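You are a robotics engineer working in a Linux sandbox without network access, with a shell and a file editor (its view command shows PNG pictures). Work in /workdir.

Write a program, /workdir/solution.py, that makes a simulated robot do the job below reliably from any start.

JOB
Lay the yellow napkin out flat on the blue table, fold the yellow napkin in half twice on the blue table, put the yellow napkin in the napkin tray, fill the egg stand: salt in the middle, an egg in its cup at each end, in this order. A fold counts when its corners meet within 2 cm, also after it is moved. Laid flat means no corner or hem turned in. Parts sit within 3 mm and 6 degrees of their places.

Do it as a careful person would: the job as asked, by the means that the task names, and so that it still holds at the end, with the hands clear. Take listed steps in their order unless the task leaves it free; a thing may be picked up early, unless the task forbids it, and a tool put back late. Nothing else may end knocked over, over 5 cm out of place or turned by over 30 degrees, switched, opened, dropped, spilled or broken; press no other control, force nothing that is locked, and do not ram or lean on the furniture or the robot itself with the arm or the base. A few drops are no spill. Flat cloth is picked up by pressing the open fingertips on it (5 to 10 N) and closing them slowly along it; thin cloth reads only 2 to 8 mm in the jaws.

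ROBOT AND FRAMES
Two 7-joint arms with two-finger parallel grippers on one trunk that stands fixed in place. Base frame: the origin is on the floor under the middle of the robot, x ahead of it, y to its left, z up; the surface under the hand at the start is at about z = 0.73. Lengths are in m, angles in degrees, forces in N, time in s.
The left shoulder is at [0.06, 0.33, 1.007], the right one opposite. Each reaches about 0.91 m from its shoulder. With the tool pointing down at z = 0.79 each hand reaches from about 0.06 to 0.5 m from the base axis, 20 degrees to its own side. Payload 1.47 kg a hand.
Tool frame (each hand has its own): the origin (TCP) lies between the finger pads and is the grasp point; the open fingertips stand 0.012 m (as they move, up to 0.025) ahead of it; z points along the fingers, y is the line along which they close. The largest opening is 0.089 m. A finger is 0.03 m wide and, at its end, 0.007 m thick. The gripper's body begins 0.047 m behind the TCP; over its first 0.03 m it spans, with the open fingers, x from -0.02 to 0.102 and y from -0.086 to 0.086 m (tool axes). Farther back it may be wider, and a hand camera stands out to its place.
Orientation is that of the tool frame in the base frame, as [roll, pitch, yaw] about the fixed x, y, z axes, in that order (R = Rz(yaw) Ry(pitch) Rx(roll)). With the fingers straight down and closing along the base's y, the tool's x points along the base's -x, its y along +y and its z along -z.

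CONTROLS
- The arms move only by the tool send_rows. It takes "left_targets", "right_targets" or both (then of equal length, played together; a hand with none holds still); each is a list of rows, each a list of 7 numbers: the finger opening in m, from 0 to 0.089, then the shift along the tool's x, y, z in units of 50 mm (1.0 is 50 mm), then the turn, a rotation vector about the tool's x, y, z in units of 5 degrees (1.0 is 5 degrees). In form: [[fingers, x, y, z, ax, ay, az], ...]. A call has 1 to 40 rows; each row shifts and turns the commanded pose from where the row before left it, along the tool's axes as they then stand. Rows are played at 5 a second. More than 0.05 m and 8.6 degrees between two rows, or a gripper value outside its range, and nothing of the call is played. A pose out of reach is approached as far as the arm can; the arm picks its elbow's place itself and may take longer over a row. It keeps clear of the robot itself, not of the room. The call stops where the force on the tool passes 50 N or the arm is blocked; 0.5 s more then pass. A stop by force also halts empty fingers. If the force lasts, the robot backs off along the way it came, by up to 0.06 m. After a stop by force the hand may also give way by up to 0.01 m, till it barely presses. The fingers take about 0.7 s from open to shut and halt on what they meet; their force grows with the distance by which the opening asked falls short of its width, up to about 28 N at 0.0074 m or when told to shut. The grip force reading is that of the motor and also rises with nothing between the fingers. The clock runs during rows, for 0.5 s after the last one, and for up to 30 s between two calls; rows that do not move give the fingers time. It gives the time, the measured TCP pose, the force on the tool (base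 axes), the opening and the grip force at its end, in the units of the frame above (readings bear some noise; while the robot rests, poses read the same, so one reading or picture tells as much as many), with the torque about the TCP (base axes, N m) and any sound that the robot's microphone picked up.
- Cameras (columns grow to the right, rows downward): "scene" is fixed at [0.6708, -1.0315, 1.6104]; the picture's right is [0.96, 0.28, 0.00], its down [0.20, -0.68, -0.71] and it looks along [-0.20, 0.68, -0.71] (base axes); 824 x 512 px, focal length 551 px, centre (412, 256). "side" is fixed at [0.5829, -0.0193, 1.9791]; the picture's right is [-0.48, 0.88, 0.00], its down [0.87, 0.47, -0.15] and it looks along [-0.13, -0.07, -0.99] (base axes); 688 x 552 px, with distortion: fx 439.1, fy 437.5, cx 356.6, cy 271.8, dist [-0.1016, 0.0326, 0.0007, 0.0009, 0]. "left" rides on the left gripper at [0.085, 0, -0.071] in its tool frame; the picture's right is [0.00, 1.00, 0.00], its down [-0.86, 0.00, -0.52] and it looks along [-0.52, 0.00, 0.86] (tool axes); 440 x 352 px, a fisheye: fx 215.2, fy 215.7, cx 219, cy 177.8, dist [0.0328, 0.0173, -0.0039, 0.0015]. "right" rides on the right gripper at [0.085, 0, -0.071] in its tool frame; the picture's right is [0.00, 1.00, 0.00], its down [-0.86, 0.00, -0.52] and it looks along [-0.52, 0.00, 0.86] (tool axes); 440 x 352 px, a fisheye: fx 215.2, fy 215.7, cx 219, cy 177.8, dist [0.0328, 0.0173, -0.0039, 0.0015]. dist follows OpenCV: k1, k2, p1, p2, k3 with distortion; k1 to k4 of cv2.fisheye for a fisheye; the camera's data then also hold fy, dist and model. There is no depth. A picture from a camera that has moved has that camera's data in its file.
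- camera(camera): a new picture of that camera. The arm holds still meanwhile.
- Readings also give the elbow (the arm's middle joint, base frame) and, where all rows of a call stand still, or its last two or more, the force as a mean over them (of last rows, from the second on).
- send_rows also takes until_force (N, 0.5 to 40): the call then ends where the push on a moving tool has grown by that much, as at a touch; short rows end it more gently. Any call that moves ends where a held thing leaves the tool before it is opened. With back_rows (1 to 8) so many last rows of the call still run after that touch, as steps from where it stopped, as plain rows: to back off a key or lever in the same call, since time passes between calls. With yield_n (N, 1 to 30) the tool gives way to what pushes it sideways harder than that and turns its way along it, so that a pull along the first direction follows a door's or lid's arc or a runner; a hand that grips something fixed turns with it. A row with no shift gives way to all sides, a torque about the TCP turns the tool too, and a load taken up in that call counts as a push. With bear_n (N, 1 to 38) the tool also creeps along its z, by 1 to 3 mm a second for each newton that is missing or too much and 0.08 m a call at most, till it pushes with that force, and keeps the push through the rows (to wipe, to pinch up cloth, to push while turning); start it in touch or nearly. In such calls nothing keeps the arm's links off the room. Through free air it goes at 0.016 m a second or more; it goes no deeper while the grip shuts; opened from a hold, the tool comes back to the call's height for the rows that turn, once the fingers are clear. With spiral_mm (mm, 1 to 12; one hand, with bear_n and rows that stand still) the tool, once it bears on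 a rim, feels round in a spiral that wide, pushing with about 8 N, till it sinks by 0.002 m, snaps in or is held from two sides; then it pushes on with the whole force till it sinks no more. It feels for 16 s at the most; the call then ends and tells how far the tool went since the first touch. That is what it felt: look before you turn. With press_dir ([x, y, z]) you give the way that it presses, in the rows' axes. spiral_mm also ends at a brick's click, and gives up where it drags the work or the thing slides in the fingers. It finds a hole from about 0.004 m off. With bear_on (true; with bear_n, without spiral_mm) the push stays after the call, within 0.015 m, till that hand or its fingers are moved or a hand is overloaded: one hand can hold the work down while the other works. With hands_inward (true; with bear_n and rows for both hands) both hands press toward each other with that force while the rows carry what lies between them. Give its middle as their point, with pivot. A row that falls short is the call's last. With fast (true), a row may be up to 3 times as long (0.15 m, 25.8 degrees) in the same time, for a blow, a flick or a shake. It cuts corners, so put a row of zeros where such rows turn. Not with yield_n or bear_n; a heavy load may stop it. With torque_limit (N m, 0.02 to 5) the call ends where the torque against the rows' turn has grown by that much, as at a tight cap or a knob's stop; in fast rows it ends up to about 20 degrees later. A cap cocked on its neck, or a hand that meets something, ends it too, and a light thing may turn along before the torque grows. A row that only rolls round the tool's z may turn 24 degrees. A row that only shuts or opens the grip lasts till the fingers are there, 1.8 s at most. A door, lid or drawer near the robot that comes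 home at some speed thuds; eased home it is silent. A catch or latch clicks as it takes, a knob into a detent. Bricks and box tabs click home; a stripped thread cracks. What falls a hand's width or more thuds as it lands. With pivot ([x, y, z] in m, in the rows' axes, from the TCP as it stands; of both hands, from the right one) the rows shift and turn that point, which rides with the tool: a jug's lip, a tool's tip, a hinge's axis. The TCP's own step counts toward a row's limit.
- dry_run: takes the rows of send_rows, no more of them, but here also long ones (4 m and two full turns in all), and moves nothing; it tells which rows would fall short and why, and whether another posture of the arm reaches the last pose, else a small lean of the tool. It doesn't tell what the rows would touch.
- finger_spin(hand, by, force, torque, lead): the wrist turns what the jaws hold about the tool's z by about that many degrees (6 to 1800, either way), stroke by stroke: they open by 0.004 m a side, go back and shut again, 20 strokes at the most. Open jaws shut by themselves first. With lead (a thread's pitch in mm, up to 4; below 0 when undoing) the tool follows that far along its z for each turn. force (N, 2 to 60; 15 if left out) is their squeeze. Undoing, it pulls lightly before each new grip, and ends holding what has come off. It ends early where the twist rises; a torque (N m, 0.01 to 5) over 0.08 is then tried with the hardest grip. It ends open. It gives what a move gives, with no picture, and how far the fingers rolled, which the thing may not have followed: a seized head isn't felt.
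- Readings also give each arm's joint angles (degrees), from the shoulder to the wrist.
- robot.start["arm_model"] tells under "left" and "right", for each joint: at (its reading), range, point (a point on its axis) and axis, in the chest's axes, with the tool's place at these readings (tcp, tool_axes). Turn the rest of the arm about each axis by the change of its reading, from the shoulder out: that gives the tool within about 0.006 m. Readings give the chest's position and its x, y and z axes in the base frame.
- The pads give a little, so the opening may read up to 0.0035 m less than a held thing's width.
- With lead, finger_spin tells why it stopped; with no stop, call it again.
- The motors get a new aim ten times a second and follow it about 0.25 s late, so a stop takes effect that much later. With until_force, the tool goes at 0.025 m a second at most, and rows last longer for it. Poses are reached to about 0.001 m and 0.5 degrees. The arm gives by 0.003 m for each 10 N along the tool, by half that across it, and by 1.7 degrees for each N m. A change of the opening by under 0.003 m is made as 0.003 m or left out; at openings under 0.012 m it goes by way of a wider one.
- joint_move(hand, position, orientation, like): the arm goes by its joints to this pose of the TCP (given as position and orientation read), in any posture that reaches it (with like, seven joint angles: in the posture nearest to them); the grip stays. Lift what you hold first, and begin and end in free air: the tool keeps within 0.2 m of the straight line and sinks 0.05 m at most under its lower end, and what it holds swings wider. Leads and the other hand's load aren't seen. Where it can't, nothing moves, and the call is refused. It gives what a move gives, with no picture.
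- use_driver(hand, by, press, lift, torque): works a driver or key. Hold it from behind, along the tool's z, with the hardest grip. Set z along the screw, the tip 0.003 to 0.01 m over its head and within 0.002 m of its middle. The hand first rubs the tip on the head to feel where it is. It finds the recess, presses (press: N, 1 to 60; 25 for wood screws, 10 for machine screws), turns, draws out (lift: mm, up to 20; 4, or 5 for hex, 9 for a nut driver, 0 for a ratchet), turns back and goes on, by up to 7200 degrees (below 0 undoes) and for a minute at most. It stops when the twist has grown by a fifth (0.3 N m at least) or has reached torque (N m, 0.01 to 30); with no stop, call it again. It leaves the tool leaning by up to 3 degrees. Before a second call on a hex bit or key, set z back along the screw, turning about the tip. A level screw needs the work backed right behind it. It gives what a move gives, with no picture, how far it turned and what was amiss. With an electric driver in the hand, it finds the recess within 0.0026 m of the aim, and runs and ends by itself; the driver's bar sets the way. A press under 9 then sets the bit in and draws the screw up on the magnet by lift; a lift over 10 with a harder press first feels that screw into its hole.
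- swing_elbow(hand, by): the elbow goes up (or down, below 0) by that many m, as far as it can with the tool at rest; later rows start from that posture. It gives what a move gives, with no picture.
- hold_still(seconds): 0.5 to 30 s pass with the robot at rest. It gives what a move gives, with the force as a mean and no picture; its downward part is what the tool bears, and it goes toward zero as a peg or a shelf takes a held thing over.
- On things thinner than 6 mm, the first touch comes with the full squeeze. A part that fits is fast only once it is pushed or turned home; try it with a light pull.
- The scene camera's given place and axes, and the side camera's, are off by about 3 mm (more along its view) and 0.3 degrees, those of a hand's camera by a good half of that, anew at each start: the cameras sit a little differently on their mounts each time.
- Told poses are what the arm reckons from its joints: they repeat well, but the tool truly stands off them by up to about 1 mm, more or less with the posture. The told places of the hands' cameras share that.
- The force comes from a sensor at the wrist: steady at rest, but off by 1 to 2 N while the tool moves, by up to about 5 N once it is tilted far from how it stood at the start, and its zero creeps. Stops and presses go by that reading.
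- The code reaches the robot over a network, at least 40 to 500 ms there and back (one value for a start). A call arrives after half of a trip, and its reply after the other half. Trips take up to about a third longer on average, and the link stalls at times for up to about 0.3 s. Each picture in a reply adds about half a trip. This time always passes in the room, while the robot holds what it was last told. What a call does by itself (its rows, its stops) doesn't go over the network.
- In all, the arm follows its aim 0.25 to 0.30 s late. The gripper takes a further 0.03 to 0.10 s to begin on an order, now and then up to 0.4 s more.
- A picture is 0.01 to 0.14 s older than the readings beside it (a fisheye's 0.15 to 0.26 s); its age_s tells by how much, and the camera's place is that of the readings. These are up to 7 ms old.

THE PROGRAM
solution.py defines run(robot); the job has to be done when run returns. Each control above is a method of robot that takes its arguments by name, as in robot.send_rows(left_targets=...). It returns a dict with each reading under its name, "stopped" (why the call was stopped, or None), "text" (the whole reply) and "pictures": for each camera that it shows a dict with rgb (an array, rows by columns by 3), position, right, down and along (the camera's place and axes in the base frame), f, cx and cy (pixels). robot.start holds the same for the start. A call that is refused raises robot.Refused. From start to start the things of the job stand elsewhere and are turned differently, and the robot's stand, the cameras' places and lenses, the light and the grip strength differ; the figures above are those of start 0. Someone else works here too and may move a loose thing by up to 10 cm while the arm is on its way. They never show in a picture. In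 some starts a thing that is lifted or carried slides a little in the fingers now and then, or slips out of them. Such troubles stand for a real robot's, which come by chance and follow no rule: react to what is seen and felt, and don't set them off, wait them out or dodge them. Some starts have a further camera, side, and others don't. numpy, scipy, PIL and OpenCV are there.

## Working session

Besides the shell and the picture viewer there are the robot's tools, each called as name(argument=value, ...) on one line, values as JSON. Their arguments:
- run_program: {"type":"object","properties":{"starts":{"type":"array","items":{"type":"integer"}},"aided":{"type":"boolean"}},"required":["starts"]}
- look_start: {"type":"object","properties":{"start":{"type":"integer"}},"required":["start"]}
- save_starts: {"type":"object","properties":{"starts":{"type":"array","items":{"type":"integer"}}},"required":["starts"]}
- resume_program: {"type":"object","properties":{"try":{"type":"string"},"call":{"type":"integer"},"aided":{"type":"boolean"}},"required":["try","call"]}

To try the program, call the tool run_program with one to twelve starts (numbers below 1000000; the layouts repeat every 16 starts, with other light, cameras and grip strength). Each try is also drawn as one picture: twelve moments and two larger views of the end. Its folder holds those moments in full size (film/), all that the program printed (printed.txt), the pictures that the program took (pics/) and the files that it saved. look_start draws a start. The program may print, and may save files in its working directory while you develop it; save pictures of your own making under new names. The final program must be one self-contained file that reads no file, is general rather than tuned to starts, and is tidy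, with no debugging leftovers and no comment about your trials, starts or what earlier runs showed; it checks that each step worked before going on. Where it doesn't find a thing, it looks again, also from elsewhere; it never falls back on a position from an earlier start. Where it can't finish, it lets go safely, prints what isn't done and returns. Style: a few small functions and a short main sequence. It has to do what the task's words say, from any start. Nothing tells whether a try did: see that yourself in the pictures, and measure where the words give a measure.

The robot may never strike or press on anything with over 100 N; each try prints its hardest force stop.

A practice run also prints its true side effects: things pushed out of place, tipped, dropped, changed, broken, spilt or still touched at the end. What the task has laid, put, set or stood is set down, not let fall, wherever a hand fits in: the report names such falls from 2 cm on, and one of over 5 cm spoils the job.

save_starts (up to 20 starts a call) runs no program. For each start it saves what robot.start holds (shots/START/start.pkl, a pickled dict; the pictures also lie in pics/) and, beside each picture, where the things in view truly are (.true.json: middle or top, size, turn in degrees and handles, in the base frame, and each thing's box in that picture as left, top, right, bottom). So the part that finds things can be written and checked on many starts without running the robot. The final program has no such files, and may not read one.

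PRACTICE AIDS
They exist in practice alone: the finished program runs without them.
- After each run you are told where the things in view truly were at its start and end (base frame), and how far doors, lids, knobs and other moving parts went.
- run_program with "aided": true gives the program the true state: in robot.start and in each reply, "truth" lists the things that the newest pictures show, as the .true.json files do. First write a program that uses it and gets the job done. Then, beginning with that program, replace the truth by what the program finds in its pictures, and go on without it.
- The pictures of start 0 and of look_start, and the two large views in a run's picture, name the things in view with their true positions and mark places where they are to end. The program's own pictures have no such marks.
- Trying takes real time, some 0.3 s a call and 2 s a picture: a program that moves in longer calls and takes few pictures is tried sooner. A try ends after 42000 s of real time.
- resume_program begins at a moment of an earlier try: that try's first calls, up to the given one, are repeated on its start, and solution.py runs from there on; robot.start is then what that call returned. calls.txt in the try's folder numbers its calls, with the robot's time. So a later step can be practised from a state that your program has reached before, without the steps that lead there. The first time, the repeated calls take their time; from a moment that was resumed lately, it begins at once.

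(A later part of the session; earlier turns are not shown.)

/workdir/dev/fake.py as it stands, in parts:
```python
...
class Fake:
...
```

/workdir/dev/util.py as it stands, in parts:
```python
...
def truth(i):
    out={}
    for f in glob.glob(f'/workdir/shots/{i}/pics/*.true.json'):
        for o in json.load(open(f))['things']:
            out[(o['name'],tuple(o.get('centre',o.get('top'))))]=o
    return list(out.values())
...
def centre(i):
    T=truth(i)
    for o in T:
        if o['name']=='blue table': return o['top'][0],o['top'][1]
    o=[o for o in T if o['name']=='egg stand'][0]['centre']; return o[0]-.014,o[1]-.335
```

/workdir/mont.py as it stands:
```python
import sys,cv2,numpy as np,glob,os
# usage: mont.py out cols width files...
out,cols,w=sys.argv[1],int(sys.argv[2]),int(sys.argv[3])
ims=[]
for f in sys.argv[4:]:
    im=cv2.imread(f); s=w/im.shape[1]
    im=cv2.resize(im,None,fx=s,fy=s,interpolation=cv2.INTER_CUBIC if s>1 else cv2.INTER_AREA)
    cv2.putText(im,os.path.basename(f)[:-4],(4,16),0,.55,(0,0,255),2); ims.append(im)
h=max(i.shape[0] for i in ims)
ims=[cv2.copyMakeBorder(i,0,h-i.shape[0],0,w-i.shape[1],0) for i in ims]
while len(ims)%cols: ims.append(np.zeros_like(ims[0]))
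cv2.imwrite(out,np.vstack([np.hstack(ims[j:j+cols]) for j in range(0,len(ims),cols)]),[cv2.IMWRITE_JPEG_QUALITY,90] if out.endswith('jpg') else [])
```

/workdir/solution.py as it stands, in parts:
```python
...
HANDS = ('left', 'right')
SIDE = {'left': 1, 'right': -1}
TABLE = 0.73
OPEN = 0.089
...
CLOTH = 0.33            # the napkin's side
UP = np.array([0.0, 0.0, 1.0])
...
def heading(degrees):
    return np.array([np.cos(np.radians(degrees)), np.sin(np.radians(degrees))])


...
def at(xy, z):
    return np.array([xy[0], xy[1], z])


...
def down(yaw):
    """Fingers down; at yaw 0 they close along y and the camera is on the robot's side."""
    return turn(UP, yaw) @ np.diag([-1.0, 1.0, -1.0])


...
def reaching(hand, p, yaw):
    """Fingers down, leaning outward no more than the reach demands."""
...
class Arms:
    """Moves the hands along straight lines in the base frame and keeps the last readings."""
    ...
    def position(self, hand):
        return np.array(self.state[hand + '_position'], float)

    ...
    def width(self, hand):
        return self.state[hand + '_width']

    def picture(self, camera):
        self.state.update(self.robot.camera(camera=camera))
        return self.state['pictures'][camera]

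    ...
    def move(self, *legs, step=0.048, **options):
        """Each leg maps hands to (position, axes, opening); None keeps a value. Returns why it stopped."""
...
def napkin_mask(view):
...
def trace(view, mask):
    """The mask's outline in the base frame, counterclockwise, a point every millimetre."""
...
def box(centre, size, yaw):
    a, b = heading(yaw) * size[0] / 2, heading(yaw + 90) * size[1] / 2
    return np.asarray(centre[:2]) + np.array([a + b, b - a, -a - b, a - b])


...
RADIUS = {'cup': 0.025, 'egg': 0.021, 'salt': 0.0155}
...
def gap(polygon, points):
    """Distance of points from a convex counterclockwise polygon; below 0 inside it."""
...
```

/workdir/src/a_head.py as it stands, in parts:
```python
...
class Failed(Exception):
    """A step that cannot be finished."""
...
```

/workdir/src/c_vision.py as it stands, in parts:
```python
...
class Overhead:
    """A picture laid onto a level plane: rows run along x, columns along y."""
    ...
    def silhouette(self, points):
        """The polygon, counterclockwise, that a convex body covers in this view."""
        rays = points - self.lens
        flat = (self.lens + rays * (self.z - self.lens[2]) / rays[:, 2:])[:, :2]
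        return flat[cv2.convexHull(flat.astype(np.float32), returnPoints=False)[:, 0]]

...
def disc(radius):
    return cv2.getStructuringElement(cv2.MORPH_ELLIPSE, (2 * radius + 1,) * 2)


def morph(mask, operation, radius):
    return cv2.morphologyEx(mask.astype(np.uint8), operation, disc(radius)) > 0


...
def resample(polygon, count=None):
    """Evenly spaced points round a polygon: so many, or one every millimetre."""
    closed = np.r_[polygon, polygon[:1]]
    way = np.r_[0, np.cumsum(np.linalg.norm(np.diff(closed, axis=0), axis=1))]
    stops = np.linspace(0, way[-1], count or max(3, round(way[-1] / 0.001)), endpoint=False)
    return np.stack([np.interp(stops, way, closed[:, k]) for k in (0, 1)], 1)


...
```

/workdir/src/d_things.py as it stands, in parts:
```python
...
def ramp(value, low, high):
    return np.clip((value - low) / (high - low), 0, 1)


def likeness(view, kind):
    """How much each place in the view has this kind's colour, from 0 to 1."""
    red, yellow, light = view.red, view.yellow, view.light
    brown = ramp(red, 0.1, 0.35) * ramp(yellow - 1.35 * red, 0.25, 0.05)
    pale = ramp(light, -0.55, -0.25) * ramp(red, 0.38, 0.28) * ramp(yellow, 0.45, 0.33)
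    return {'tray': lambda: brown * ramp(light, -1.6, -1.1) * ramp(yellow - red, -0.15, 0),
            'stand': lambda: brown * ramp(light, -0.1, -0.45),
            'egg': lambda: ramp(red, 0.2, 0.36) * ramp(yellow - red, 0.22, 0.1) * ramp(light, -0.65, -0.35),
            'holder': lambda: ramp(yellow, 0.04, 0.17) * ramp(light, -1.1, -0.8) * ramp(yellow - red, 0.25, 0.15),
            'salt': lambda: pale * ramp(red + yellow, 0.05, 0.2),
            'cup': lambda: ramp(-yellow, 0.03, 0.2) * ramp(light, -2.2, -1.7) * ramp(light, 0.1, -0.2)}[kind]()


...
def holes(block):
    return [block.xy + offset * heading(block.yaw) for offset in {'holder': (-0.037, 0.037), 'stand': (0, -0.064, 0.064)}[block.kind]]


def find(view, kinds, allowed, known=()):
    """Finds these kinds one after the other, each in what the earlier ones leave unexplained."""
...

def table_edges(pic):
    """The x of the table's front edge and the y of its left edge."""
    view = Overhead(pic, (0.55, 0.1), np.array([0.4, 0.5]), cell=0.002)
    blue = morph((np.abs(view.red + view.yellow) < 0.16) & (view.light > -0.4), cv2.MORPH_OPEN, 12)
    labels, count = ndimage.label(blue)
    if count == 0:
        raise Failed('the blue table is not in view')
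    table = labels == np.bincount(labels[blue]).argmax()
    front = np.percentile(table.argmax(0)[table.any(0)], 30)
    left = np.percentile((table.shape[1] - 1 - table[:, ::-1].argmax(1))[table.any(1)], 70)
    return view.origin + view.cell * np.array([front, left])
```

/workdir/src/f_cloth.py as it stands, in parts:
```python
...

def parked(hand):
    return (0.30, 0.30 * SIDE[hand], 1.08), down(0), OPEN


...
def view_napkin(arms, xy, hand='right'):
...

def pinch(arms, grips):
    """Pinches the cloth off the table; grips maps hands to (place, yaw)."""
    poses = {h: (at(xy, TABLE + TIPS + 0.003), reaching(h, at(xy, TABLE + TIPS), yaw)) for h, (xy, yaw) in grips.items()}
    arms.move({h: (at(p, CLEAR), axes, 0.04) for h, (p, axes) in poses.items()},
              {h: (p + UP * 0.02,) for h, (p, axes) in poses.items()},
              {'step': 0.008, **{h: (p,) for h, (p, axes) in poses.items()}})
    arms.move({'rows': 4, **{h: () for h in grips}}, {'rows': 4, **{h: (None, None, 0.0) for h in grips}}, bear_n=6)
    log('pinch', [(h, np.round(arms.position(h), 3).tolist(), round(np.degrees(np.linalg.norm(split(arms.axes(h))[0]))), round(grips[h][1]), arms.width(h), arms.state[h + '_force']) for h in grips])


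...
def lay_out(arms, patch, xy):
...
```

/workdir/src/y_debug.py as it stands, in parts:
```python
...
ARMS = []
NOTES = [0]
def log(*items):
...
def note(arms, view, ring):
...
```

```bash
cd /workdir && cat dev/util.py dev/fake.py dev/t_things.py; cat build.sh; nproc; free -g
```

```text
import json,cv2,numpy as np,glob,pickle
def load(f):
    d=json.load(open(f[:-4]+'.json'))
    d={k:(np.array(v) if isinstance(v,list) else v) for k,v in d.items()}
    d['rgb']=cv2.imread(f)[:,:,::-1].copy()
    return d
def truth(i):
    out={}
    for f in glob.glob(f'/workdir/shots/{i}/pics/*.true.json'):
        for o in json.load(open(f))['things']:
            out[(o['name'],tuple(o.get('centre',o.get('top'))))]=o
    return list(out.values())
def sheet(ims,cols,path):
    h=max(i.shape[0] for i in ims); w=max(i.shape[1] for i in ims)
    ims=[cv2.copyMakeBorder(i,0,h-i.shape[0]+2,0,w-i.shape[1]+2,0) for i in ims]
    while len(ims)%cols: ims.append(np.zeros_like(ims[0]))
    cv2.imwrite(path,np.vstack([np.hstack(ims[j:j+cols]) for j in range(0,len(ims),cols)])[:,:,::-1])
def project(pic,pts):
    v=np.asarray(pts,float)-pic['position']
    x,y,z=v@pic['right'],v@pic['down'],v@pic['along']
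    r=np.maximum(np.hypot(x,y),1e-9)
    k=pic.get('dist',[0]*5)
    if pic.get('model')=='fisheye':
        t=np.arctan2(r,z); s=t*np.polyval([k[3],k[2],k[1],k[0],1],t*t)/r
    else:
        z=np.maximum(z,1e-6); s=np.polyval([k[1],k[0],1],(r/z)**2)/z
    return np.stack([pic['cx']+pic['f']*s*x,pic['cy']+pic.get('fy',pic['f'])*s*y],-1)
def overhead(pic,x0,x1,y0,y1,z=.73,res=.001):
    X,Y=np.meshgrid(np.arange(x1,x0,-res),np.arange(y1,y0,-res),indexing='ij')
    uv=project(pic,np.stack([X,Y,np.full_like(X,z)],-1)).astype(np.float32)
    return cv2.remap(pic['rgb'],uv[...,0]-.5,uv[...,1]-.5,cv2.INTER_CUBIC)
def centre(i):
    T=truth(i)
    for o in T:
        if o['name']=='blue table': return o['top'][0],o['top'][1]
    o=[o for o in T if o['name']=='egg stand'][0]['centre']; return o[0]-.014,o[1]-.335
"""kinematic stand-in for syntax checks"""
import numpy as np,pickle,sys
from scipy.spatial.transform import Rotation as R
from util import truth,load
class Fake:
    class Refused(Exception): pass
    def __init__(s,i,pics=None):
        s.start=pickle.load(open(f'/workdir/shots/{i}/start.pkl','rb')); s.start['truth']=truth(i); s.r=dict(s.start); s.pics=pics or {}
    def send_rows(s,**k):
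        n=0
        for h in('left','right'):
            rows=k.get(h+'_targets')
            if not rows: continue
            assert len(rows)<=40; n=len(rows)
            p=np.array(s.r[h+'_position']); A=R.from_euler('xyz',s.r[h+'_orientation'],degrees=True)
            for w in rows:
                assert np.linalg.norm(w[1:4])<=1.0001 and np.linalg.norm(w[4:])*5<=8.6 and 0<=w[0]<=.089,w
                p=p+A.apply(np.array(w[1:4])*.05); A=A*R.from_rotvec(np.array(w[4:])*5,degrees=True)
            s.r[h+'_position']=p.tolist(); s.r[h+'_orientation']=A.as_euler('xyz',degrees=True).tolist(); s.r[h+'_width']=max(.002,w[0])
        s.r['time']+=.2*n+.6
        return dict(s.r)
    def camera(s,camera):
        s.r['time']+=.4
        r=dict(s.r); r['pictures']={camera:(s.pics[camera].pop(0) if s.pics.get(camera) else dict(s.start['pictures'][camera]))}; return r
import sys,glob,time
from util import load,sheet,truth,centre
import numpy as np,cv2
exec(''.join(open(f'/workdir/src/{n}.py').read() for n in ('a_head','b_arms','c_vision','d_things')))
NAME={'cup':'egg cup','egg':'boiled egg','salt':'salt shaker','holder':'pulp egg holder','stand':'egg stand','tray':'tray'}
def paint(pic,v,found):
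    im=np.ascontiguousarray(cv2.remap(pic['rgb'],v.uv,None,cv2.INTER_CUBIC))
    for t in found:
        cv2.polylines(im,[np.round((v.silhouette(t.body())-v.origin)/v.cell*8).astype(np.int32)[:,::-1]],True,(255,0,0) if t.kind!='salt' else (0,255,0),1,cv2.LINE_AA,3)
    return im[::-1,::-1]
def report(i,found):
    T=truth(i); xt,yt=centre(i); T.append(dict(name='egg stand',centre=[xt+.014,yt+.335],yaw=90)); s=''
    for t in found:
        o=min((o for o in T if o['name']==NAME[t.kind]),key=lambda o:np.linalg.norm(np.array(o.get('centre',o.get('top'))[:2])-t.xy))
        e=(t.xy-o.get('centre',o.get('top'))[:2])*1000
        s+=f" {t.kind[:2]}{'L%.0f'%(t.yaw%360) if t.lying else ''}({e[0]:.0f},{e[1]:.0f}"+(f",{(t.yaw-o['yaw']+45)%90-45:.0f}d" if t.kind in BLOCKS else '')+f")m{t.match:.1f}"
    return s
if __name__=='__main__':
    ims=[]
    for i in range(16):
        xt,yt=centre(i)
        fs=glob.glob(f'../runs/004_start{i}/pics/002_left.png')
        e=table_edges(load(fs[0]))-[xt-.281,yt+.51] if fs else np.zeros(2)
        t0=time.time()
        pic=load(f'../shots/{i}/pics/000_left.png'); v=Overhead(pic,(xt-.08,yt+.28),.28)
        ok=(v.xy[...,0]>xt-.281-.01)&(v.xy[...,1]<yt+.51)
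        f=find(v,['stand','holder','egg','egg','cup','cup','salt'],ok)
        ims.append(cv2.resize(paint(pic,v,f),(420,420)))
        pic=load(f'../shots/{i}/pics/000_right.png'); v=Overhead(pic,(xt-.03,yt-.25),.3)
        f+=find(v,['tray'],(v.xy[...,0]>xt-.2)&(v.xy[...,1]>yt-.42))
        print(i,np.round(e*1000),report(i,f),f'{time.time()-t0:.1f}s')
    sheet(ims,4,'../v/m.jpg')
cd /workdir; cat src/[a-z]_*.py > solution.py; python3 -c "import solution"
2
               total        used        free      shared  buff/cache   available
Mem:               3           0           3           0           0           3
Swap:              0           0           0
```

```bash
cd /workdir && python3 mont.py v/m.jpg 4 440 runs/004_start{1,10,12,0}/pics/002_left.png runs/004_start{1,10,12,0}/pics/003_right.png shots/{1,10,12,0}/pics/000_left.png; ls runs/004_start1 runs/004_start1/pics
```

```text
runs/004_start1:
calls.txt
film
film.png
pics
printed.txt
solution.py

runs/004_start1/pics:
000_left.json
000_left.png
000_right.json
000_right.png
000_scene.json
000_scene.png
000_side.json
000_side.png
002_left.json
002_left.png
003_right.json
003_right.png
004_scene.json
004_scene.png
```

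View /workdir/v/m.jpg

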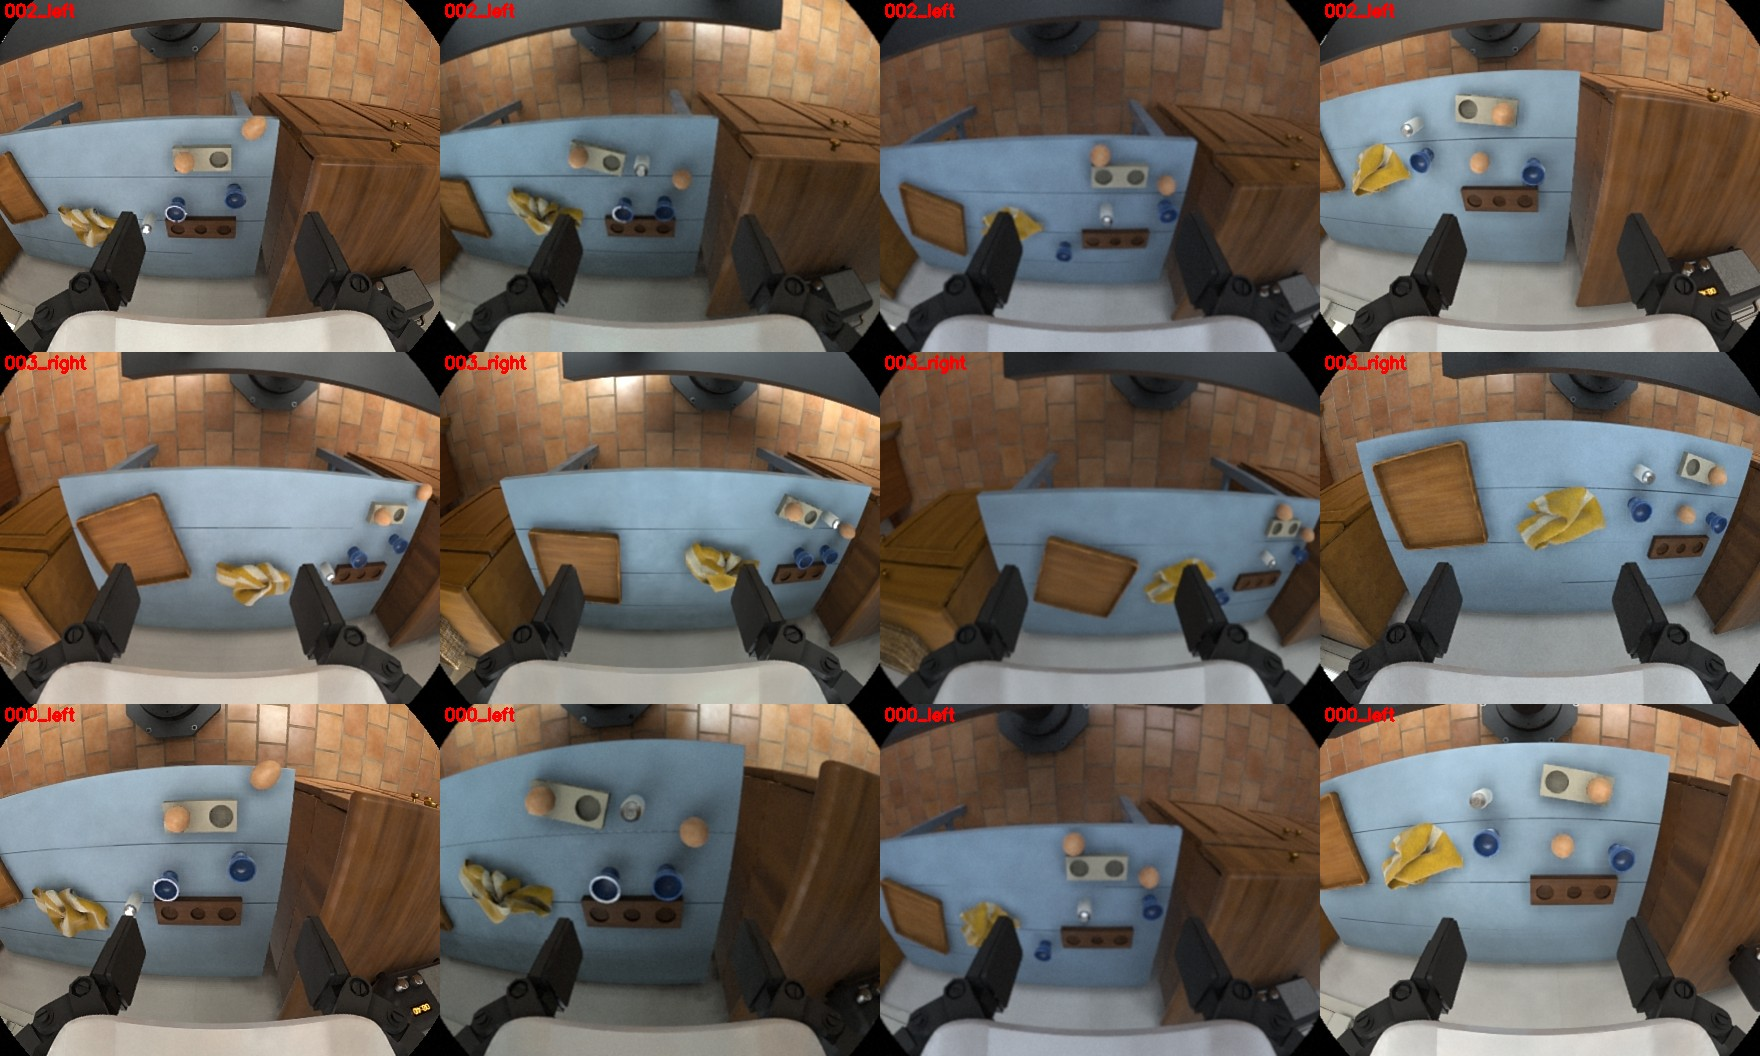

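```bash
cd /workdir && python3 - <<'E'
import re
s=open('src/d_things.py').read()
s=s.replace("""'cup': lambda: ramp(-yellow, 0.03, 0.2) * ramp(light, -2.2, -1.7) * ramp(light, 0.1, -0.2)}[kind]()""",
"""'cup': lambda: with_gloss(ramp(-yellow, 0.03, 0.2) * ramp(light, -2.2, -1.7) * ramp(light, 0.1, -0.2))}[kind]()""")
s=s.replace("""    return {'tray': lambda""","""
    def with_gloss(blue):
        shine = cv2.morphologyEx(light, cv2.MORPH_TOPHAT, disc(5))
        return np.maximum(blue, ramp(shine, 0.15, 0.35) * ramp(red, 0.3, 0.2) * cv2.dilate(blue, disc(7)))
    return {'tray': lambda""")
i=s.index('def table_edges')
s=s[:i]+'''def table_edges(pic):
    """The x of the table's front edge and the y of its left edge."""
    view = Overhead(pic, (0.5, 0.1), np.array([0.35, 0.5]), cell=0.002)
    blue = morph((np.abs(view.red + view.yellow) < 0.16) & (view.light > -0.8), cv2.MORPH_OPEN, 7)
    labels, count = ndimage.label(blue)
    if count == 0:
        raise Failed('the blue table is not in view')
    table = labels == np.bincount(labels[blue]).argmax()
    front = np.percentile(table.argmax(0)[table.any(0)], 40)
    left = np.percentile((table.shape[1] - 1 - table[:, ::-1].argmax(1))[table.any(1)], 80)
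    return view.origin + view.cell * np.array([front, left])
'''
open('src/d_things.py','w').write(s)
E
cd dev && python3 t_things.py && python3 - <<'E'
from util import *
import numpy as np
for i in range(16):
    xt,yt=centre(i); T=truth(i)
    print(i,round(xt-.281,3),round(yt+.51,3),[(o['name'][:6],round(o['centre'][0]-xt+.281,2),round(yt+.51-o['centre'][1],2)) for o in T if 'centre' in o and o['name'] in('egg cup','boiled egg','salt shaker','pulp egg holder','yellow napkin')])
E
```

```text
0 [-2.  7.]  st(-0,3,-0d)m1.0 ho(-0,2,0d)m1.0 eg(-0,1)m1.0 eg(-0,2)m1.0 cu(1,2)m0.9 cu(0,3)m0.8 sa(1,1)m0.9 tr(-2,3,0d)m0.8 2.1s
1 [-6.  5.]  st(3,1,-1d)m0.9 ho(2,2,0d)m1.0 eg(3,2)m1.0 egL137(1,1)m0.8 cu(3,1)m0.9 cu(3,0)m0.9 sa(4,-0)m0.8 tr(-0,-7,-1d)m0.8 2.3s
2 [-8.  1.]  st(1,-1,-0d)m0.9 ho(0,-1,0d)m1.0 eg(-0,-1)m0.9 eg(0,-2)m0.8 cu(-1,-2)m0.9 cu(1,-1)m0.9 sa(-0,-1)m0.8 tr(4,-3,1d)m0.7 2.7s
3 [0. 0.]  st(2,-3,0d)m0.9 ho(2,-3,-0d)m0.9 eg(2,-2)m1.0 eg(3,-3)m1.0 cu(2,-1)m0.8 cu(2,-1)m0.8 sa(4,-1)m0.8 tr(4,7,0d)m0.7 2.4s
4 [-12.   5.]  st(-0,2,0d)m0.9 ho(0,2,0d)m1.0 eg(0,1)m1.0 eg(0,3)m1.0 cu(-3,4)m0.9 cu(-0,2)m0.8 sa(-1,2)m0.8 tr(5,-3,0d)m0.5 2.3s
5 [0. 0.]  st(1,-0,-0d)m1.0 ho(0,-0,0d)m1.0 eg(0,1)m1.0 egL197(1,0)m1.0 cu(0,1)m1.0 cu(0,1)m0.9 sa(-1,-0)m0.9 tr(4,1,-0d)m0.9 2.3s
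6 [-12.   1.]  st(-0,-3,0d)m0.9 ho(-0,-2,-0d)m1.0 eg(0,-1)m1.0 eg(-1,-1)m1.0 cu(-3,-0)m0.9 cu(1,-3)m0.8 sa(-2,-2)m0.9 tr(-1,-5,0d)m0.8 2.3s
7 [-10.   5.]  st(2,1,1d)m0.9 ho(-1,1,-0d)m1.0 eg(-1,-1)m1.0 eg(-1,1)m0.8 cu(1,3)m0.9 cu(-0,-0)m0.8 sa(0,1)m0.8 tr(5,-3,0d)m0.8 2.2s
8 [0. 0.]  st(4,-2,-0d)m1.0 ho(-1,-2,-0d)m1.0 eg(1,-3)m1.0 eg(-1,-3)m1.0 cu(2,-2)m0.9 cu(-1,-4)m0.9 sa(-1,-2)m0.9 tr(2,-2,0d)m0.8 2.9s
9 [0. 0.]  st(2,-0,0d)m0.9 ho(0,0,0d)m1.0 eg(1,0)m1.0 eg(0,-1)m1.0 cu(2,-0)m0.9 cu(0,-1)m0.9 sa(1,-3)m0.8 tr(1,-2,-0d)m0.7 2.1s
10 [-8.  1.]  st(-4,-1,-1d)m1.0 ho(-1,-2,0d)m1.0 eg(-0,-2)m1.0 eg(-1,0)m0.9 cu(1,-1)m0.9 cu(-1,-2)m0.8 sa(0,-2)m0.9 tr(3,-4,1d)m0.8 2.0s
11 [0. 0.]  st(4,-1,0d)m0.9 ho(2,-1,-0d)m0.9 eg(2,-1)m1.0 eg(2,-2)m1.0 cu(2,-0)m0.8 cu(3,0)m0.8 sa(4,-2)m0.8 tr(0,-5,0d)m0.7 2.7s
12 [-14.   1.]  st(1,-2,-1d)m0.9 ho(-0,-1,-0d)m0.9 eg(-1,-1)m1.0 eg(0,-1)m1.0 cu(-1,-1)m0.8 cu(-1,-3)m0.8 sa(-0,-2)m0.8 tr(9,6,-0d)m0.7 2.3s
13 [0. 0.]  st(1,2,0d)m0.9 ho(-1,2,0d)m1.0 eg(-1,2)m1.0 eg(-1,1)m1.0 cu(-0,3)m0.9 cu(0,3)m0.8 sa(-2,4)m0.8 tr(6,-5,-0d)m0.6 2.1s
14 [-8.  3.]  st(3,-1,0d)m0.9 ho(2,-1,-0d)m1.0 eg(1,-0)m1.0 eg(1,-1)m1.0 cu(1,-2)m0.9 cu(1,-1)m0.8 sa(2,-0)m0.9 tr(1,-3,0d)m0.7 1.7s
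15 [-8.  3.]  st(2,-1,0d)m0.8 ho(1,1,0d)m1.0 eg(1,-0)m1.0 eg(2,0)m1.0 cu(2,-1)m0.8 cu(1,-1)m0.8 sa(-1,2)m0.8 tr(2,-2,0d)m0.7 2.0s
0 0.27 0.295 [('yellow', 0.22, 0.53), ('egg cu', 0.2, 0.09), ('boiled', 0.08, 0.15), ('egg cu', 0.17, 0.35), ('boiled', 0.18, 0.21), ('salt s', 0.09, 0.35), ('pulp e', 0.07, 0.18)]
1 0.37 0.345 [('yellow', 0.29, 0.53), ('egg cu', 0.17, 0.09), ('boiled', 0.01, 0.05), ('egg cu', 0.21, 0.23), ('boiled', 0.08, 0.2), ('salt s', 0.26, 0.31), ('pulp e', 0.08, 0.16)]
2 0.32 0.395 [('yellow', 0.23, 0.51), ('egg cu', 0.19, 0.06), ('boiled', -0.0, 0.11), ('egg cu', 0.19, 0.23), ('boiled', 0.06, 0.4), ('salt s', 0.03, 0.32), ('pulp e', 0.08, 0.18)]
3 0.32 0.295 [('yellow', 0.21, 0.53), ('egg cu', 0.2, 0.19), ('boiled', 0.03, 0.14), ('egg cu', 0.27, 0.33), ('boiled', 0.1, 0.36), ('salt s', 0.12, 0.04), ('pulp e', 0.08, 0.18)]
4 0.42 0.345 [('yellow', 0.21, 0.54), ('egg cu', 0.14, 0.04), ('boiled', 0.06, 0.05), ('egg cu', 0.14, 0.3), ('boiled', 0.06, 0.38), ('salt s', 0.21, 0.07), ('pulp e', 0.08, 0.17)]
5 0.27 0.395 [('yellow', 0.17, 0.49), ('egg cu', 0.16, 0.06), ('boiled', 0.06, 0.07), ('egg cu', 0.08, 0.29), ('boiled', 0.06, 0.15), ('salt s', 0.22, 0.34), ('pulp e', 0.15, 0.17)]
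6 0.37 0.345 [('yellow', 0.19, 0.53), ('egg cu', 0.2, 0.11), ('boiled', 0.04, 0.06), ('egg cu', 0.11, 0.39), ('boiled', 0.04, 0.3), ('salt s', 0.11, 0.28), ('pulp e', 0.08, 0.17)]
7 0.37 0.345 [('yellow', 0.24, 0.53), ('egg cu', 0.11, 0.05), ('boiled', 0.01, 0.09), ('egg cu', 0.19, 0.33), ('boiled', 0.06, 0.32), ('salt s', 0.21, 0.14), ('pulp e', 0.08, 0.17)]
8 0.27 0.445 [('yellow', 0.21, 0.54), ('egg cu', 0.2, 0.1), ('boiled', 0.13, 0.05), ('egg cu', 0.11, 0.39), ('boiled', 0.02, 0.2), ('salt s', 0.16, 0.19), ('pulp e', 0.08, 0.17)]
9 0.32 0.395 [('yellow', 0.17, 0.53), ('egg cu', 0.17, 0.1), ('boiled', 0.07, 0.04), ('egg cu', 0.17, 0.19), ('boiled', 0.06, 0.21), ('salt s', 0.16, 0.37), ('pulp e', 0.06, 0.17)]
10 0.37 0.345 [('yellow', 0.24, 0.47), ('egg cu', 0.21, 0.11), ('boiled', 0.13, 0.07), ('egg cu', 0.22, 0.21), ('boiled', 0.07, 0.3), ('salt s', 0.09, 0.16), ('pulp e', 0.08, 0.26)]
11 0.37 0.445 [('yellow', 0.22, 0.54), ('egg cu', 0.09, 0.05), ('boiled', 0.02, 0.16), ('egg cu', 0.29, 0.32), ('boiled', 0.1, 0.31), ('salt s', 0.2, 0.24), ('pulp e', 0.08, 0.17)]
12 0.42 0.445 [('yellow', 0.28, 0.5), ('egg cu', 0.18, 0.05), ('boiled', 0.1, 0.06), ('egg cu', 0.34, 0.33), ('boiled', 0.02, 0.22), ('salt s', 0.18, 0.2), ('pulp e', 0.08, 0.17)]
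13 0.37 0.295 [('yellow', 0.26, 0.51), ('egg cu', 0.17, 0.06), ('boiled', 0.08, 0.14), ('egg cu', 0.21, 0.29), ('boiled', 0.11, 0.37), ('salt s', 0.05, 0.39), ('pulp e', 0.08, 0.17)]
14 0.37 0.445 [('yellow', 0.23, 0.48), ('egg cu', 0.18, 0.1), ('boiled', 0.07, 0.14), ('egg cu', 0.18, 0.18), ('boiled', 0.08, 0.22), ('salt s', 0.04, 0.35), ('pulp e', 0.07, 0.18)]
15 0.37 0.345 [('yellow', 0.27, 0.49), ('egg cu', 0.19, 0.16), ('boiled', 0.09, 0.08), ('egg cu', 0.22, 0.32), ('boiled', 0.1, 0.22), ('salt s', 0.08, 0.4), ('pulp e', 0.09, 0.18)]
```

```bash
cd /workdir && cat > src/e_place.py <<'E'


# ---------------------------------------------------------------- the table and what stands on it

SMALL = ['stand', 'holder', 'egg', 'egg', 'cup', 'cup', 'salt']
GRASP_HEIGHT = {'cup': 0.054, 'egg': 0.040, 'salt': 0.052}      # of the TCP over the thing's foot
CLEAR = 0.88                                                     # TCP height that passes over everything


def parked(hand, yaw=90):
    return (0.33, 0.27 * SIDE[hand], 1.08), down(yaw * SIDE[hand]), OPEN


def eye(xy, height, yaw):
    """The pose from which a hand's camera sees a place clear of its own fingers."""
    return at(xy + heading(yaw) * (0.085 - 0.27 * height), TABLE + height - 0.071), down(yaw), OPEN


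class Table:
    """The table's front and left edges, and the rigid things on it."""

    def __init__(self, arms):
        arms.move({h: parked(h, 0) for h in HANDS}, {'rows': 1})
        self.front, self.left = table_edges(arms.picture('left'))
        self.things = []
        self.survey(arms, {'left': SMALL, 'right': ['tray']})

    def spot(self, from_front, from_left):
        return np.array([self.front + from_front, self.left - from_left])

    def all(self, kind):
        return [t for t in self.things if t.kind == kind]

    def one(self, kind):
        return self.all(kind)[0]

    def on_top(self, xy):
        return (xy[..., 0] > self.front - 0.005) & (xy[..., 0] < self.front + 0.55) & (np.abs(self.left - 0.51 - xy[..., 1]) < 0.5)

    def survey(self, arms, wanted):
        """Finds the kinds wanted of each hand's camera, from further places if need be."""
        middles = {'left': self.spot(0.18, 0.23), 'right': self.spot(0.23, 0.76)}
        for shift, yaw in (((0, 0), 0), ((0.02, 0), 90), ((-0.04, 0.08), 45)):
            arms.move({h: eye(middles[h] + np.multiply(shift, (1, -SIDE[h])), 0.4, yaw * SIDE[h]) for h in wanted}, {'rows': 1})
            for hand, kinds in wanted.items():
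                view = Overhead(arms.picture(hand), middles[hand], 0.3)
                self.things = [t for t in self.things if t.kind not in kinds]
                self.things += find(view, kinds, self.on_top(view.xy), self.things)
            wanted = {h: kinds for h, kinds in wanted.items() if any(len(self.all(k)) < kinds.count(k) for k in kinds)}
            if not wanted:
                return
        raise Failed('not everything was found on the table')

    def room(self, points, skip=None):
        """Free room around these points."""
        return np.min([t.gap(points) for t in self.things if t is not skip], 0)


class Patch:
    """A square of table for the napkin, with its own axes: away from the robot, and to the left."""

    def __init__(self, centre, yaw):
        self.centre, self.yaw = np.asarray(centre), yaw
        self.away, self.left = heading(yaw), heading(yaw + 90)
        self.corners = box(centre, (CLOTH, CLOTH), yaw)

    def point(self, away, left):
        return self.centre + away * self.away + left * self.left


def choose_patch(table):
    """The best place for the open napkin between the things that have to stay."""
    centres = table.spot(0, 0) + np.mgrid[0.175:0.28:0.01, -0.58:-0.36:0.005].reshape(2, -1).T
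    fixed = np.concatenate([resample(box(t.xy, BLOCKS[t.kind], t.yaw), 40) for t in table.things if t.kind in BLOCKS])
    loose = np.array([t.xy for t in table.things if t.kind not in BLOCKS])
    choices = []
    for yaw in range(-16, 17, 4):
        outside = lambda points: np.abs((points - centres[:, None]) @ np.c_[heading(yaw), heading(yaw + 90)]).max(-1) - CLOTH / 2
        depth = box((0, 0), (CLOTH, CLOTH), yaw)[:, 0].max()
        room, edge = outside(fixed).min(1), centres[:, 0] - depth - table.front
        merit = (np.minimum(room, 0.02) + 0.2 * np.minimum(room, 0.05) + np.minimum(edge, 0.02) - 0.0002 * abs(yaw)
                 - 0.002 * (outside(loose) < 0.06).sum(1) - 0.15 * np.maximum(0, centres[:, 0] + depth - 0.68))
        choices.append((merit.max(), Patch(centres[merit.argmax()], yaw)))
    return max(choices, key=lambda choice: choice[0])[1]


def grasp_yaw(table, thing, xy):
    """The yaw at which the left hand's open fingers have the most room around this place."""
    def room(yaw):
        reach = RADIUS[thing.kind] + 0.016
        fingers = np.array([xy + heading(yaw + 90) * a + heading(yaw) * b for a in (-reach, reach) for b in (-0.015, 0, 0.015)])
        others = [t.gap(fingers).min() for t in table.things if t is not thing and t.kind in RADIUS]
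        body = box(xy - heading(yaw) * 0.03, (0.15, 0.17), yaw)
        return min(0.02, *others, table.left + 0.01 - body[:, 1].max()) - 0.00002 * abs(yaw - 80)
    return max(range(0, 151, 10), key=room)


def look_again(arms, table, thing):
    """Updates a thing's place from the left camera as it stands; gives how far it has moved."""
    view = Overhead(arms.picture('left'), thing.xy, 0.16)
    others = [t for t in table.things if t is not thing]
    found = find(view, [thing.kind], table.on_top(view.xy) & (np.linalg.norm(view.xy - thing.xy, axis=-1) < 0.13), others)
    note_things(arms, view, found)
    if not found:
        raise Failed(f'the {thing.kind} is not in view')
    moved = np.linalg.norm(found[0].xy - thing.xy)
    vars(thing).update(vars(found[0]))
    return moved


def pick(arms, table, thing):
    size = 2 * RADIUS[thing.kind]
    for attempt in range(3):
        p = at(thing.xy, thing.foot + GRASP_HEIGHT[thing.kind])
        axes = reaching('left', p, grasp_yaw(table, thing, thing.xy))
        arms.move({'left': (at(p, CLEAR), axes, OPEN)}, {'rows': 1})
        if look_again(arms, table, thing) < 0.015:
            break
    p = at(thing.xy, thing.foot + GRASP_HEIGHT[thing.kind])
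    arms.move({'left': (p + UP * 0.05, None, size + 0.022)}, {'left': (p,), 'step': 0.025}, {'rows': 1})
    arms.move({'left': (None, None, size - 0.004)})
    log('picked', thing.kind, arms.width('left'), arms.state['left_grasp_force'], arms.state['left_force'])


def set_down(arms, table, thing, xy, foot):
    p = at(xy, foot + GRASP_HEIGHT[thing.kind])
    axes = reaching('left', p, grasp_yaw(table, thing, xy))
    arms.move({'left': (at(arms.position('left'), 0.86),)}, {'left': (at(xy, 0.86), axes)}, {'left': (p + UP * 0.012,), 'step': 0.03})
    why = arms.move({'left': (p - UP * 0.004,)}, step=0.003, until_force=3)
    log('set', why, arms.position('left') - p, arms.state['left_force'])
    arms.move({'left': (None, None, 2 * RADIUS[thing.kind] + 0.015)}, {'left': (at(xy, CLEAR),)})
    thing.xy, thing.foot = np.asarray(xy), foot


def clear_patch(arms, table, patch):
    """Sets aside what stands in the napkin's way: eggs in their holder, the rest on free table."""
    for thing in table.things:
        if thing.kind in BLOCKS or gap(patch.corners, thing.xy) > 0.06 or thing.foot > TABLE:
            continue
        pick(arms, table, thing)
        if thing.kind == 'egg':
            spot = max(holes(table.one('holder')), key=lambda s: min(t.gap(s) for t in table.all('egg') if t is not thing))
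            set_down(arms, table, thing, spot, HOLDER_FLOOR)
        else:
            grid = np.mgrid[table.front + 0.04:0.72:0.01, patch.centre[1]:table.left - 0.06:0.01].reshape(2, -1).T
            merit = np.minimum(np.minimum(table.room(grid, thing), gap(patch.corners, grid) - 0.03), 0.06)
            set_down(arms, table, thing, grid[np.argmax(merit - 0.01 * grid[:, 0])], TABLE)
E
python3 - <<'E'
s=open('/workdir/src/f_cloth.py').read()
i=s.index('def parked'); j=s.index('def pinch')
s=s[:i]+'''def view_napkin(arms, xy):
    arms.move({'right': eye(xy, 0.42, -90), 'left': parked('left')}, {'rows': 1})
    view = Overhead(arms.picture('right'), xy, 0.30)
    ring = trace(view, napkin_mask(view))
    note(arms, view, ring)
    return ring


'''+s[j:]
open('/workdir/src/f_cloth.py','w').write(s)
s=open('/workdir/src/y_debug.py').read()
s+='''

def note_things(arms, view, found):
    pic = [p for p in arms.state['pictures'].values()][-1]
    im = np.ascontiguousarray(cv2.remap(pic['rgb'], view.uv, None, cv2.INTER_CUBIC)[..., ::-1])
    names = {'cup': 'egg cup', 'egg': 'boiled egg', 'salt': 'salt shaker', 'holder': 'pulp egg holder', 'stand': 'egg stand', 'tray': 'tray'}
    NOTES[0] += 1
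    for t in found:
        cv2.polylines(im, [np.round((view.silhouette(t.body()) - view.origin) / view.cell * 8).astype(np.int32)[:, ::-1]], True, (0, 0, 255), 1, cv2.LINE_AA, 3)
        T = arms.state.get('truth') or []
        T = [o.get('centre', o.get('top')) for o in (T['things'] if isinstance(T, dict) else T) if o['name'] == names[t.kind]]
        error = min((t.xy - c[:2] for c in T), key=np.linalg.norm) * 1000 if T else None
        log('seen', NOTES[0], t.kind, t.xy, 'lying' if t.lying else '', round(t.yaw), t.match, 'err', None if error is None else np.round(error, 1))
    cv2.imwrite(f'thing_{NOTES[0]:02d}.png', im[::-1, ::-1])
'''
open('/workdir/src/y_debug.py','w').write(s)
E
cat > src/z_main.py <<'E'


def run(robot):
    arms = Arms(robot)
    ARMS.append(arms)
    table = Table(arms)
    patch = choose_patch(table)
    log('patch', patch.centre, patch.yaw, [round(float(t.gap(resample(patch.corners)).min()), 3) for t in table.things if t.kind in BLOCKS])
    clear_patch(arms, table, patch)
    lay_out(arms, patch, table.spot(0.23, 0.52))
E
sh build.sh && cat > dev/t_fake.py <<'E'
import sys,os,time
sys.path.insert(0,'/workdir'); sys.path.insert(0,'/workdir/dev')
os.makedirs('/tmp/fk',exist_ok=True); os.chdir('/tmp/fk'); os.system('rm -f /tmp/fk/*')
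from fake import Fake
import solution
t=time.time()
try: solution.run(Fake(int(sys.argv[1])))
finally: print(time.time()-t); os.system('cut -c1-170 log.txt | head -%s'%(sys.argv[2] if len(sys.argv)>2 else 30))
E
python3 dev/t_fake.py 0
```

```text
   4.8 patch [0.453, -0.185] 0 [0.047, 0.066, 0.048]
   8.0 seen 1 cup [0.4427, -0.0509]  1 0.938 err [0.7, 2.1]
  10.4 picked cup 0.046 0.000 [0.0, 0.0, 0.0]
  15.2 set None [0.0, 0.0, -0.004] [0.0, 0.0, 0.0]
  19.2 seen 2 salt [0.3618, -0.0578]  2 0.923 err [0.8, 1.2]
  21.8 picked salt 0.027 0.000 [0.0, 0.0, 0.0]
  27.0 set None [0.0, 0.0, -0.004] [0.0, 0.0, 0.0]
  31.8 view 3 own=[[0.557, -0.243, 0.731], [0.499, -0.328, 0.733], [0.45, -0.306, 0.731], [0.51, -0.154, 0.731]] top=0.807 open=0.19
  31.8 state 0 area 0.214 length 0.214 hem False
  38.6 pinch [('right', [0.499, -0.131, 0.759], 0, -8, 0.002, [0.0, 0.0, 0.0])]
  44.6 hung None 0.002 own=[[0.557, -0.243, 0.731], [0.499, -0.328, 0.733], [0.45, -0.306, 0.731], [0.51, -0.154, 0.731]] top=0.807 open=0.19
  48.8 trailed None [0.0, -0.0, 0.0]
  52.8 view 4 own=[[0.557, -0.243, 0.731], [0.499, -0.328, 0.733], [0.45, -0.306, 0.731], [0.51, -0.154, 0.731]] top=0.807 open=0.19
  52.8 state 1 area 0.214 length 0.214 hem False
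  59.8 pinch [('right', [0.492, -0.131, 0.759], 0, -3, 0.002, [0.0, 0.0, 0.0])]
  65.8 hung None 0.002 own=[[0.557, -0.243, 0.731], [0.499, -0.328, 0.733], [0.45, -0.306, 0.731], [0.51, -0.154, 0.731]] top=0.807 open=0.19
  70.0 trailed None [0.0, 0.0, 0.0]
  74.0 view 5 own=[[0.557, -0.243, 0.731], [0.499, -0.328, 0.733], [0.45, -0.306, 0.731], [0.51, -0.154, 0.731]] top=0.807 open=0.19
  74.0 state 2 area 0.214 length 0.214 hem False
  81.0 pinch [('right', [0.492, -0.131, 0.759], 0, -3, 0.002, [0.0, 0.0, 0.0])]
  87.0 hung None 0.002 own=[[0.557, -0.243, 0.731], [0.499, -0.328, 0.733], [0.45, -0.306, 0.731], [0.51, -0.154, 0.731]] top=0.807 open=0.19
  91.2 trailed None [0.0, 0.0, 0.0]
  95.2 view 6 own=[[0.557, -0.243, 0.731], [0.499, -0.328, 0.733], [0.45, -0.306, 0.731], [0.51, -0.154, 0.731]] top=0.807 open=0.19
  95.2 state 3 area 0.214 length 0.214 hem False
 102.2 pinch [('right', [0.492, -0.131, 0.759], 0, -3, 0.002, [0.0, 0.0, 0.0])]
 108.2 hung None 0.002 own=[[0.557, -0.243, 0.731], [0.499, -0.328, 0.733], [0.45, -0.306, 0.731], [0.51, -0.154, 0.731]] top=0.807 open=0.19
 112.4 trailed None [0.0, 0.0, 0.0]
 116.4 view 7 own=[[0.557, -0.243, 0.731], [0.499, -0.328, 0.733], [0.45, -0.306, 0.731], [0.51, -0.154, 0.731]] top=0.807 open=0.19
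 116.4 state 4 area 0.214 length 0.214 hem False
 123.4 pinch [('right', [0.492, -0.131, 0.759], 0, -3, 0.002, [0.0, 0.0, 0.0])]
4.293933629989624
```

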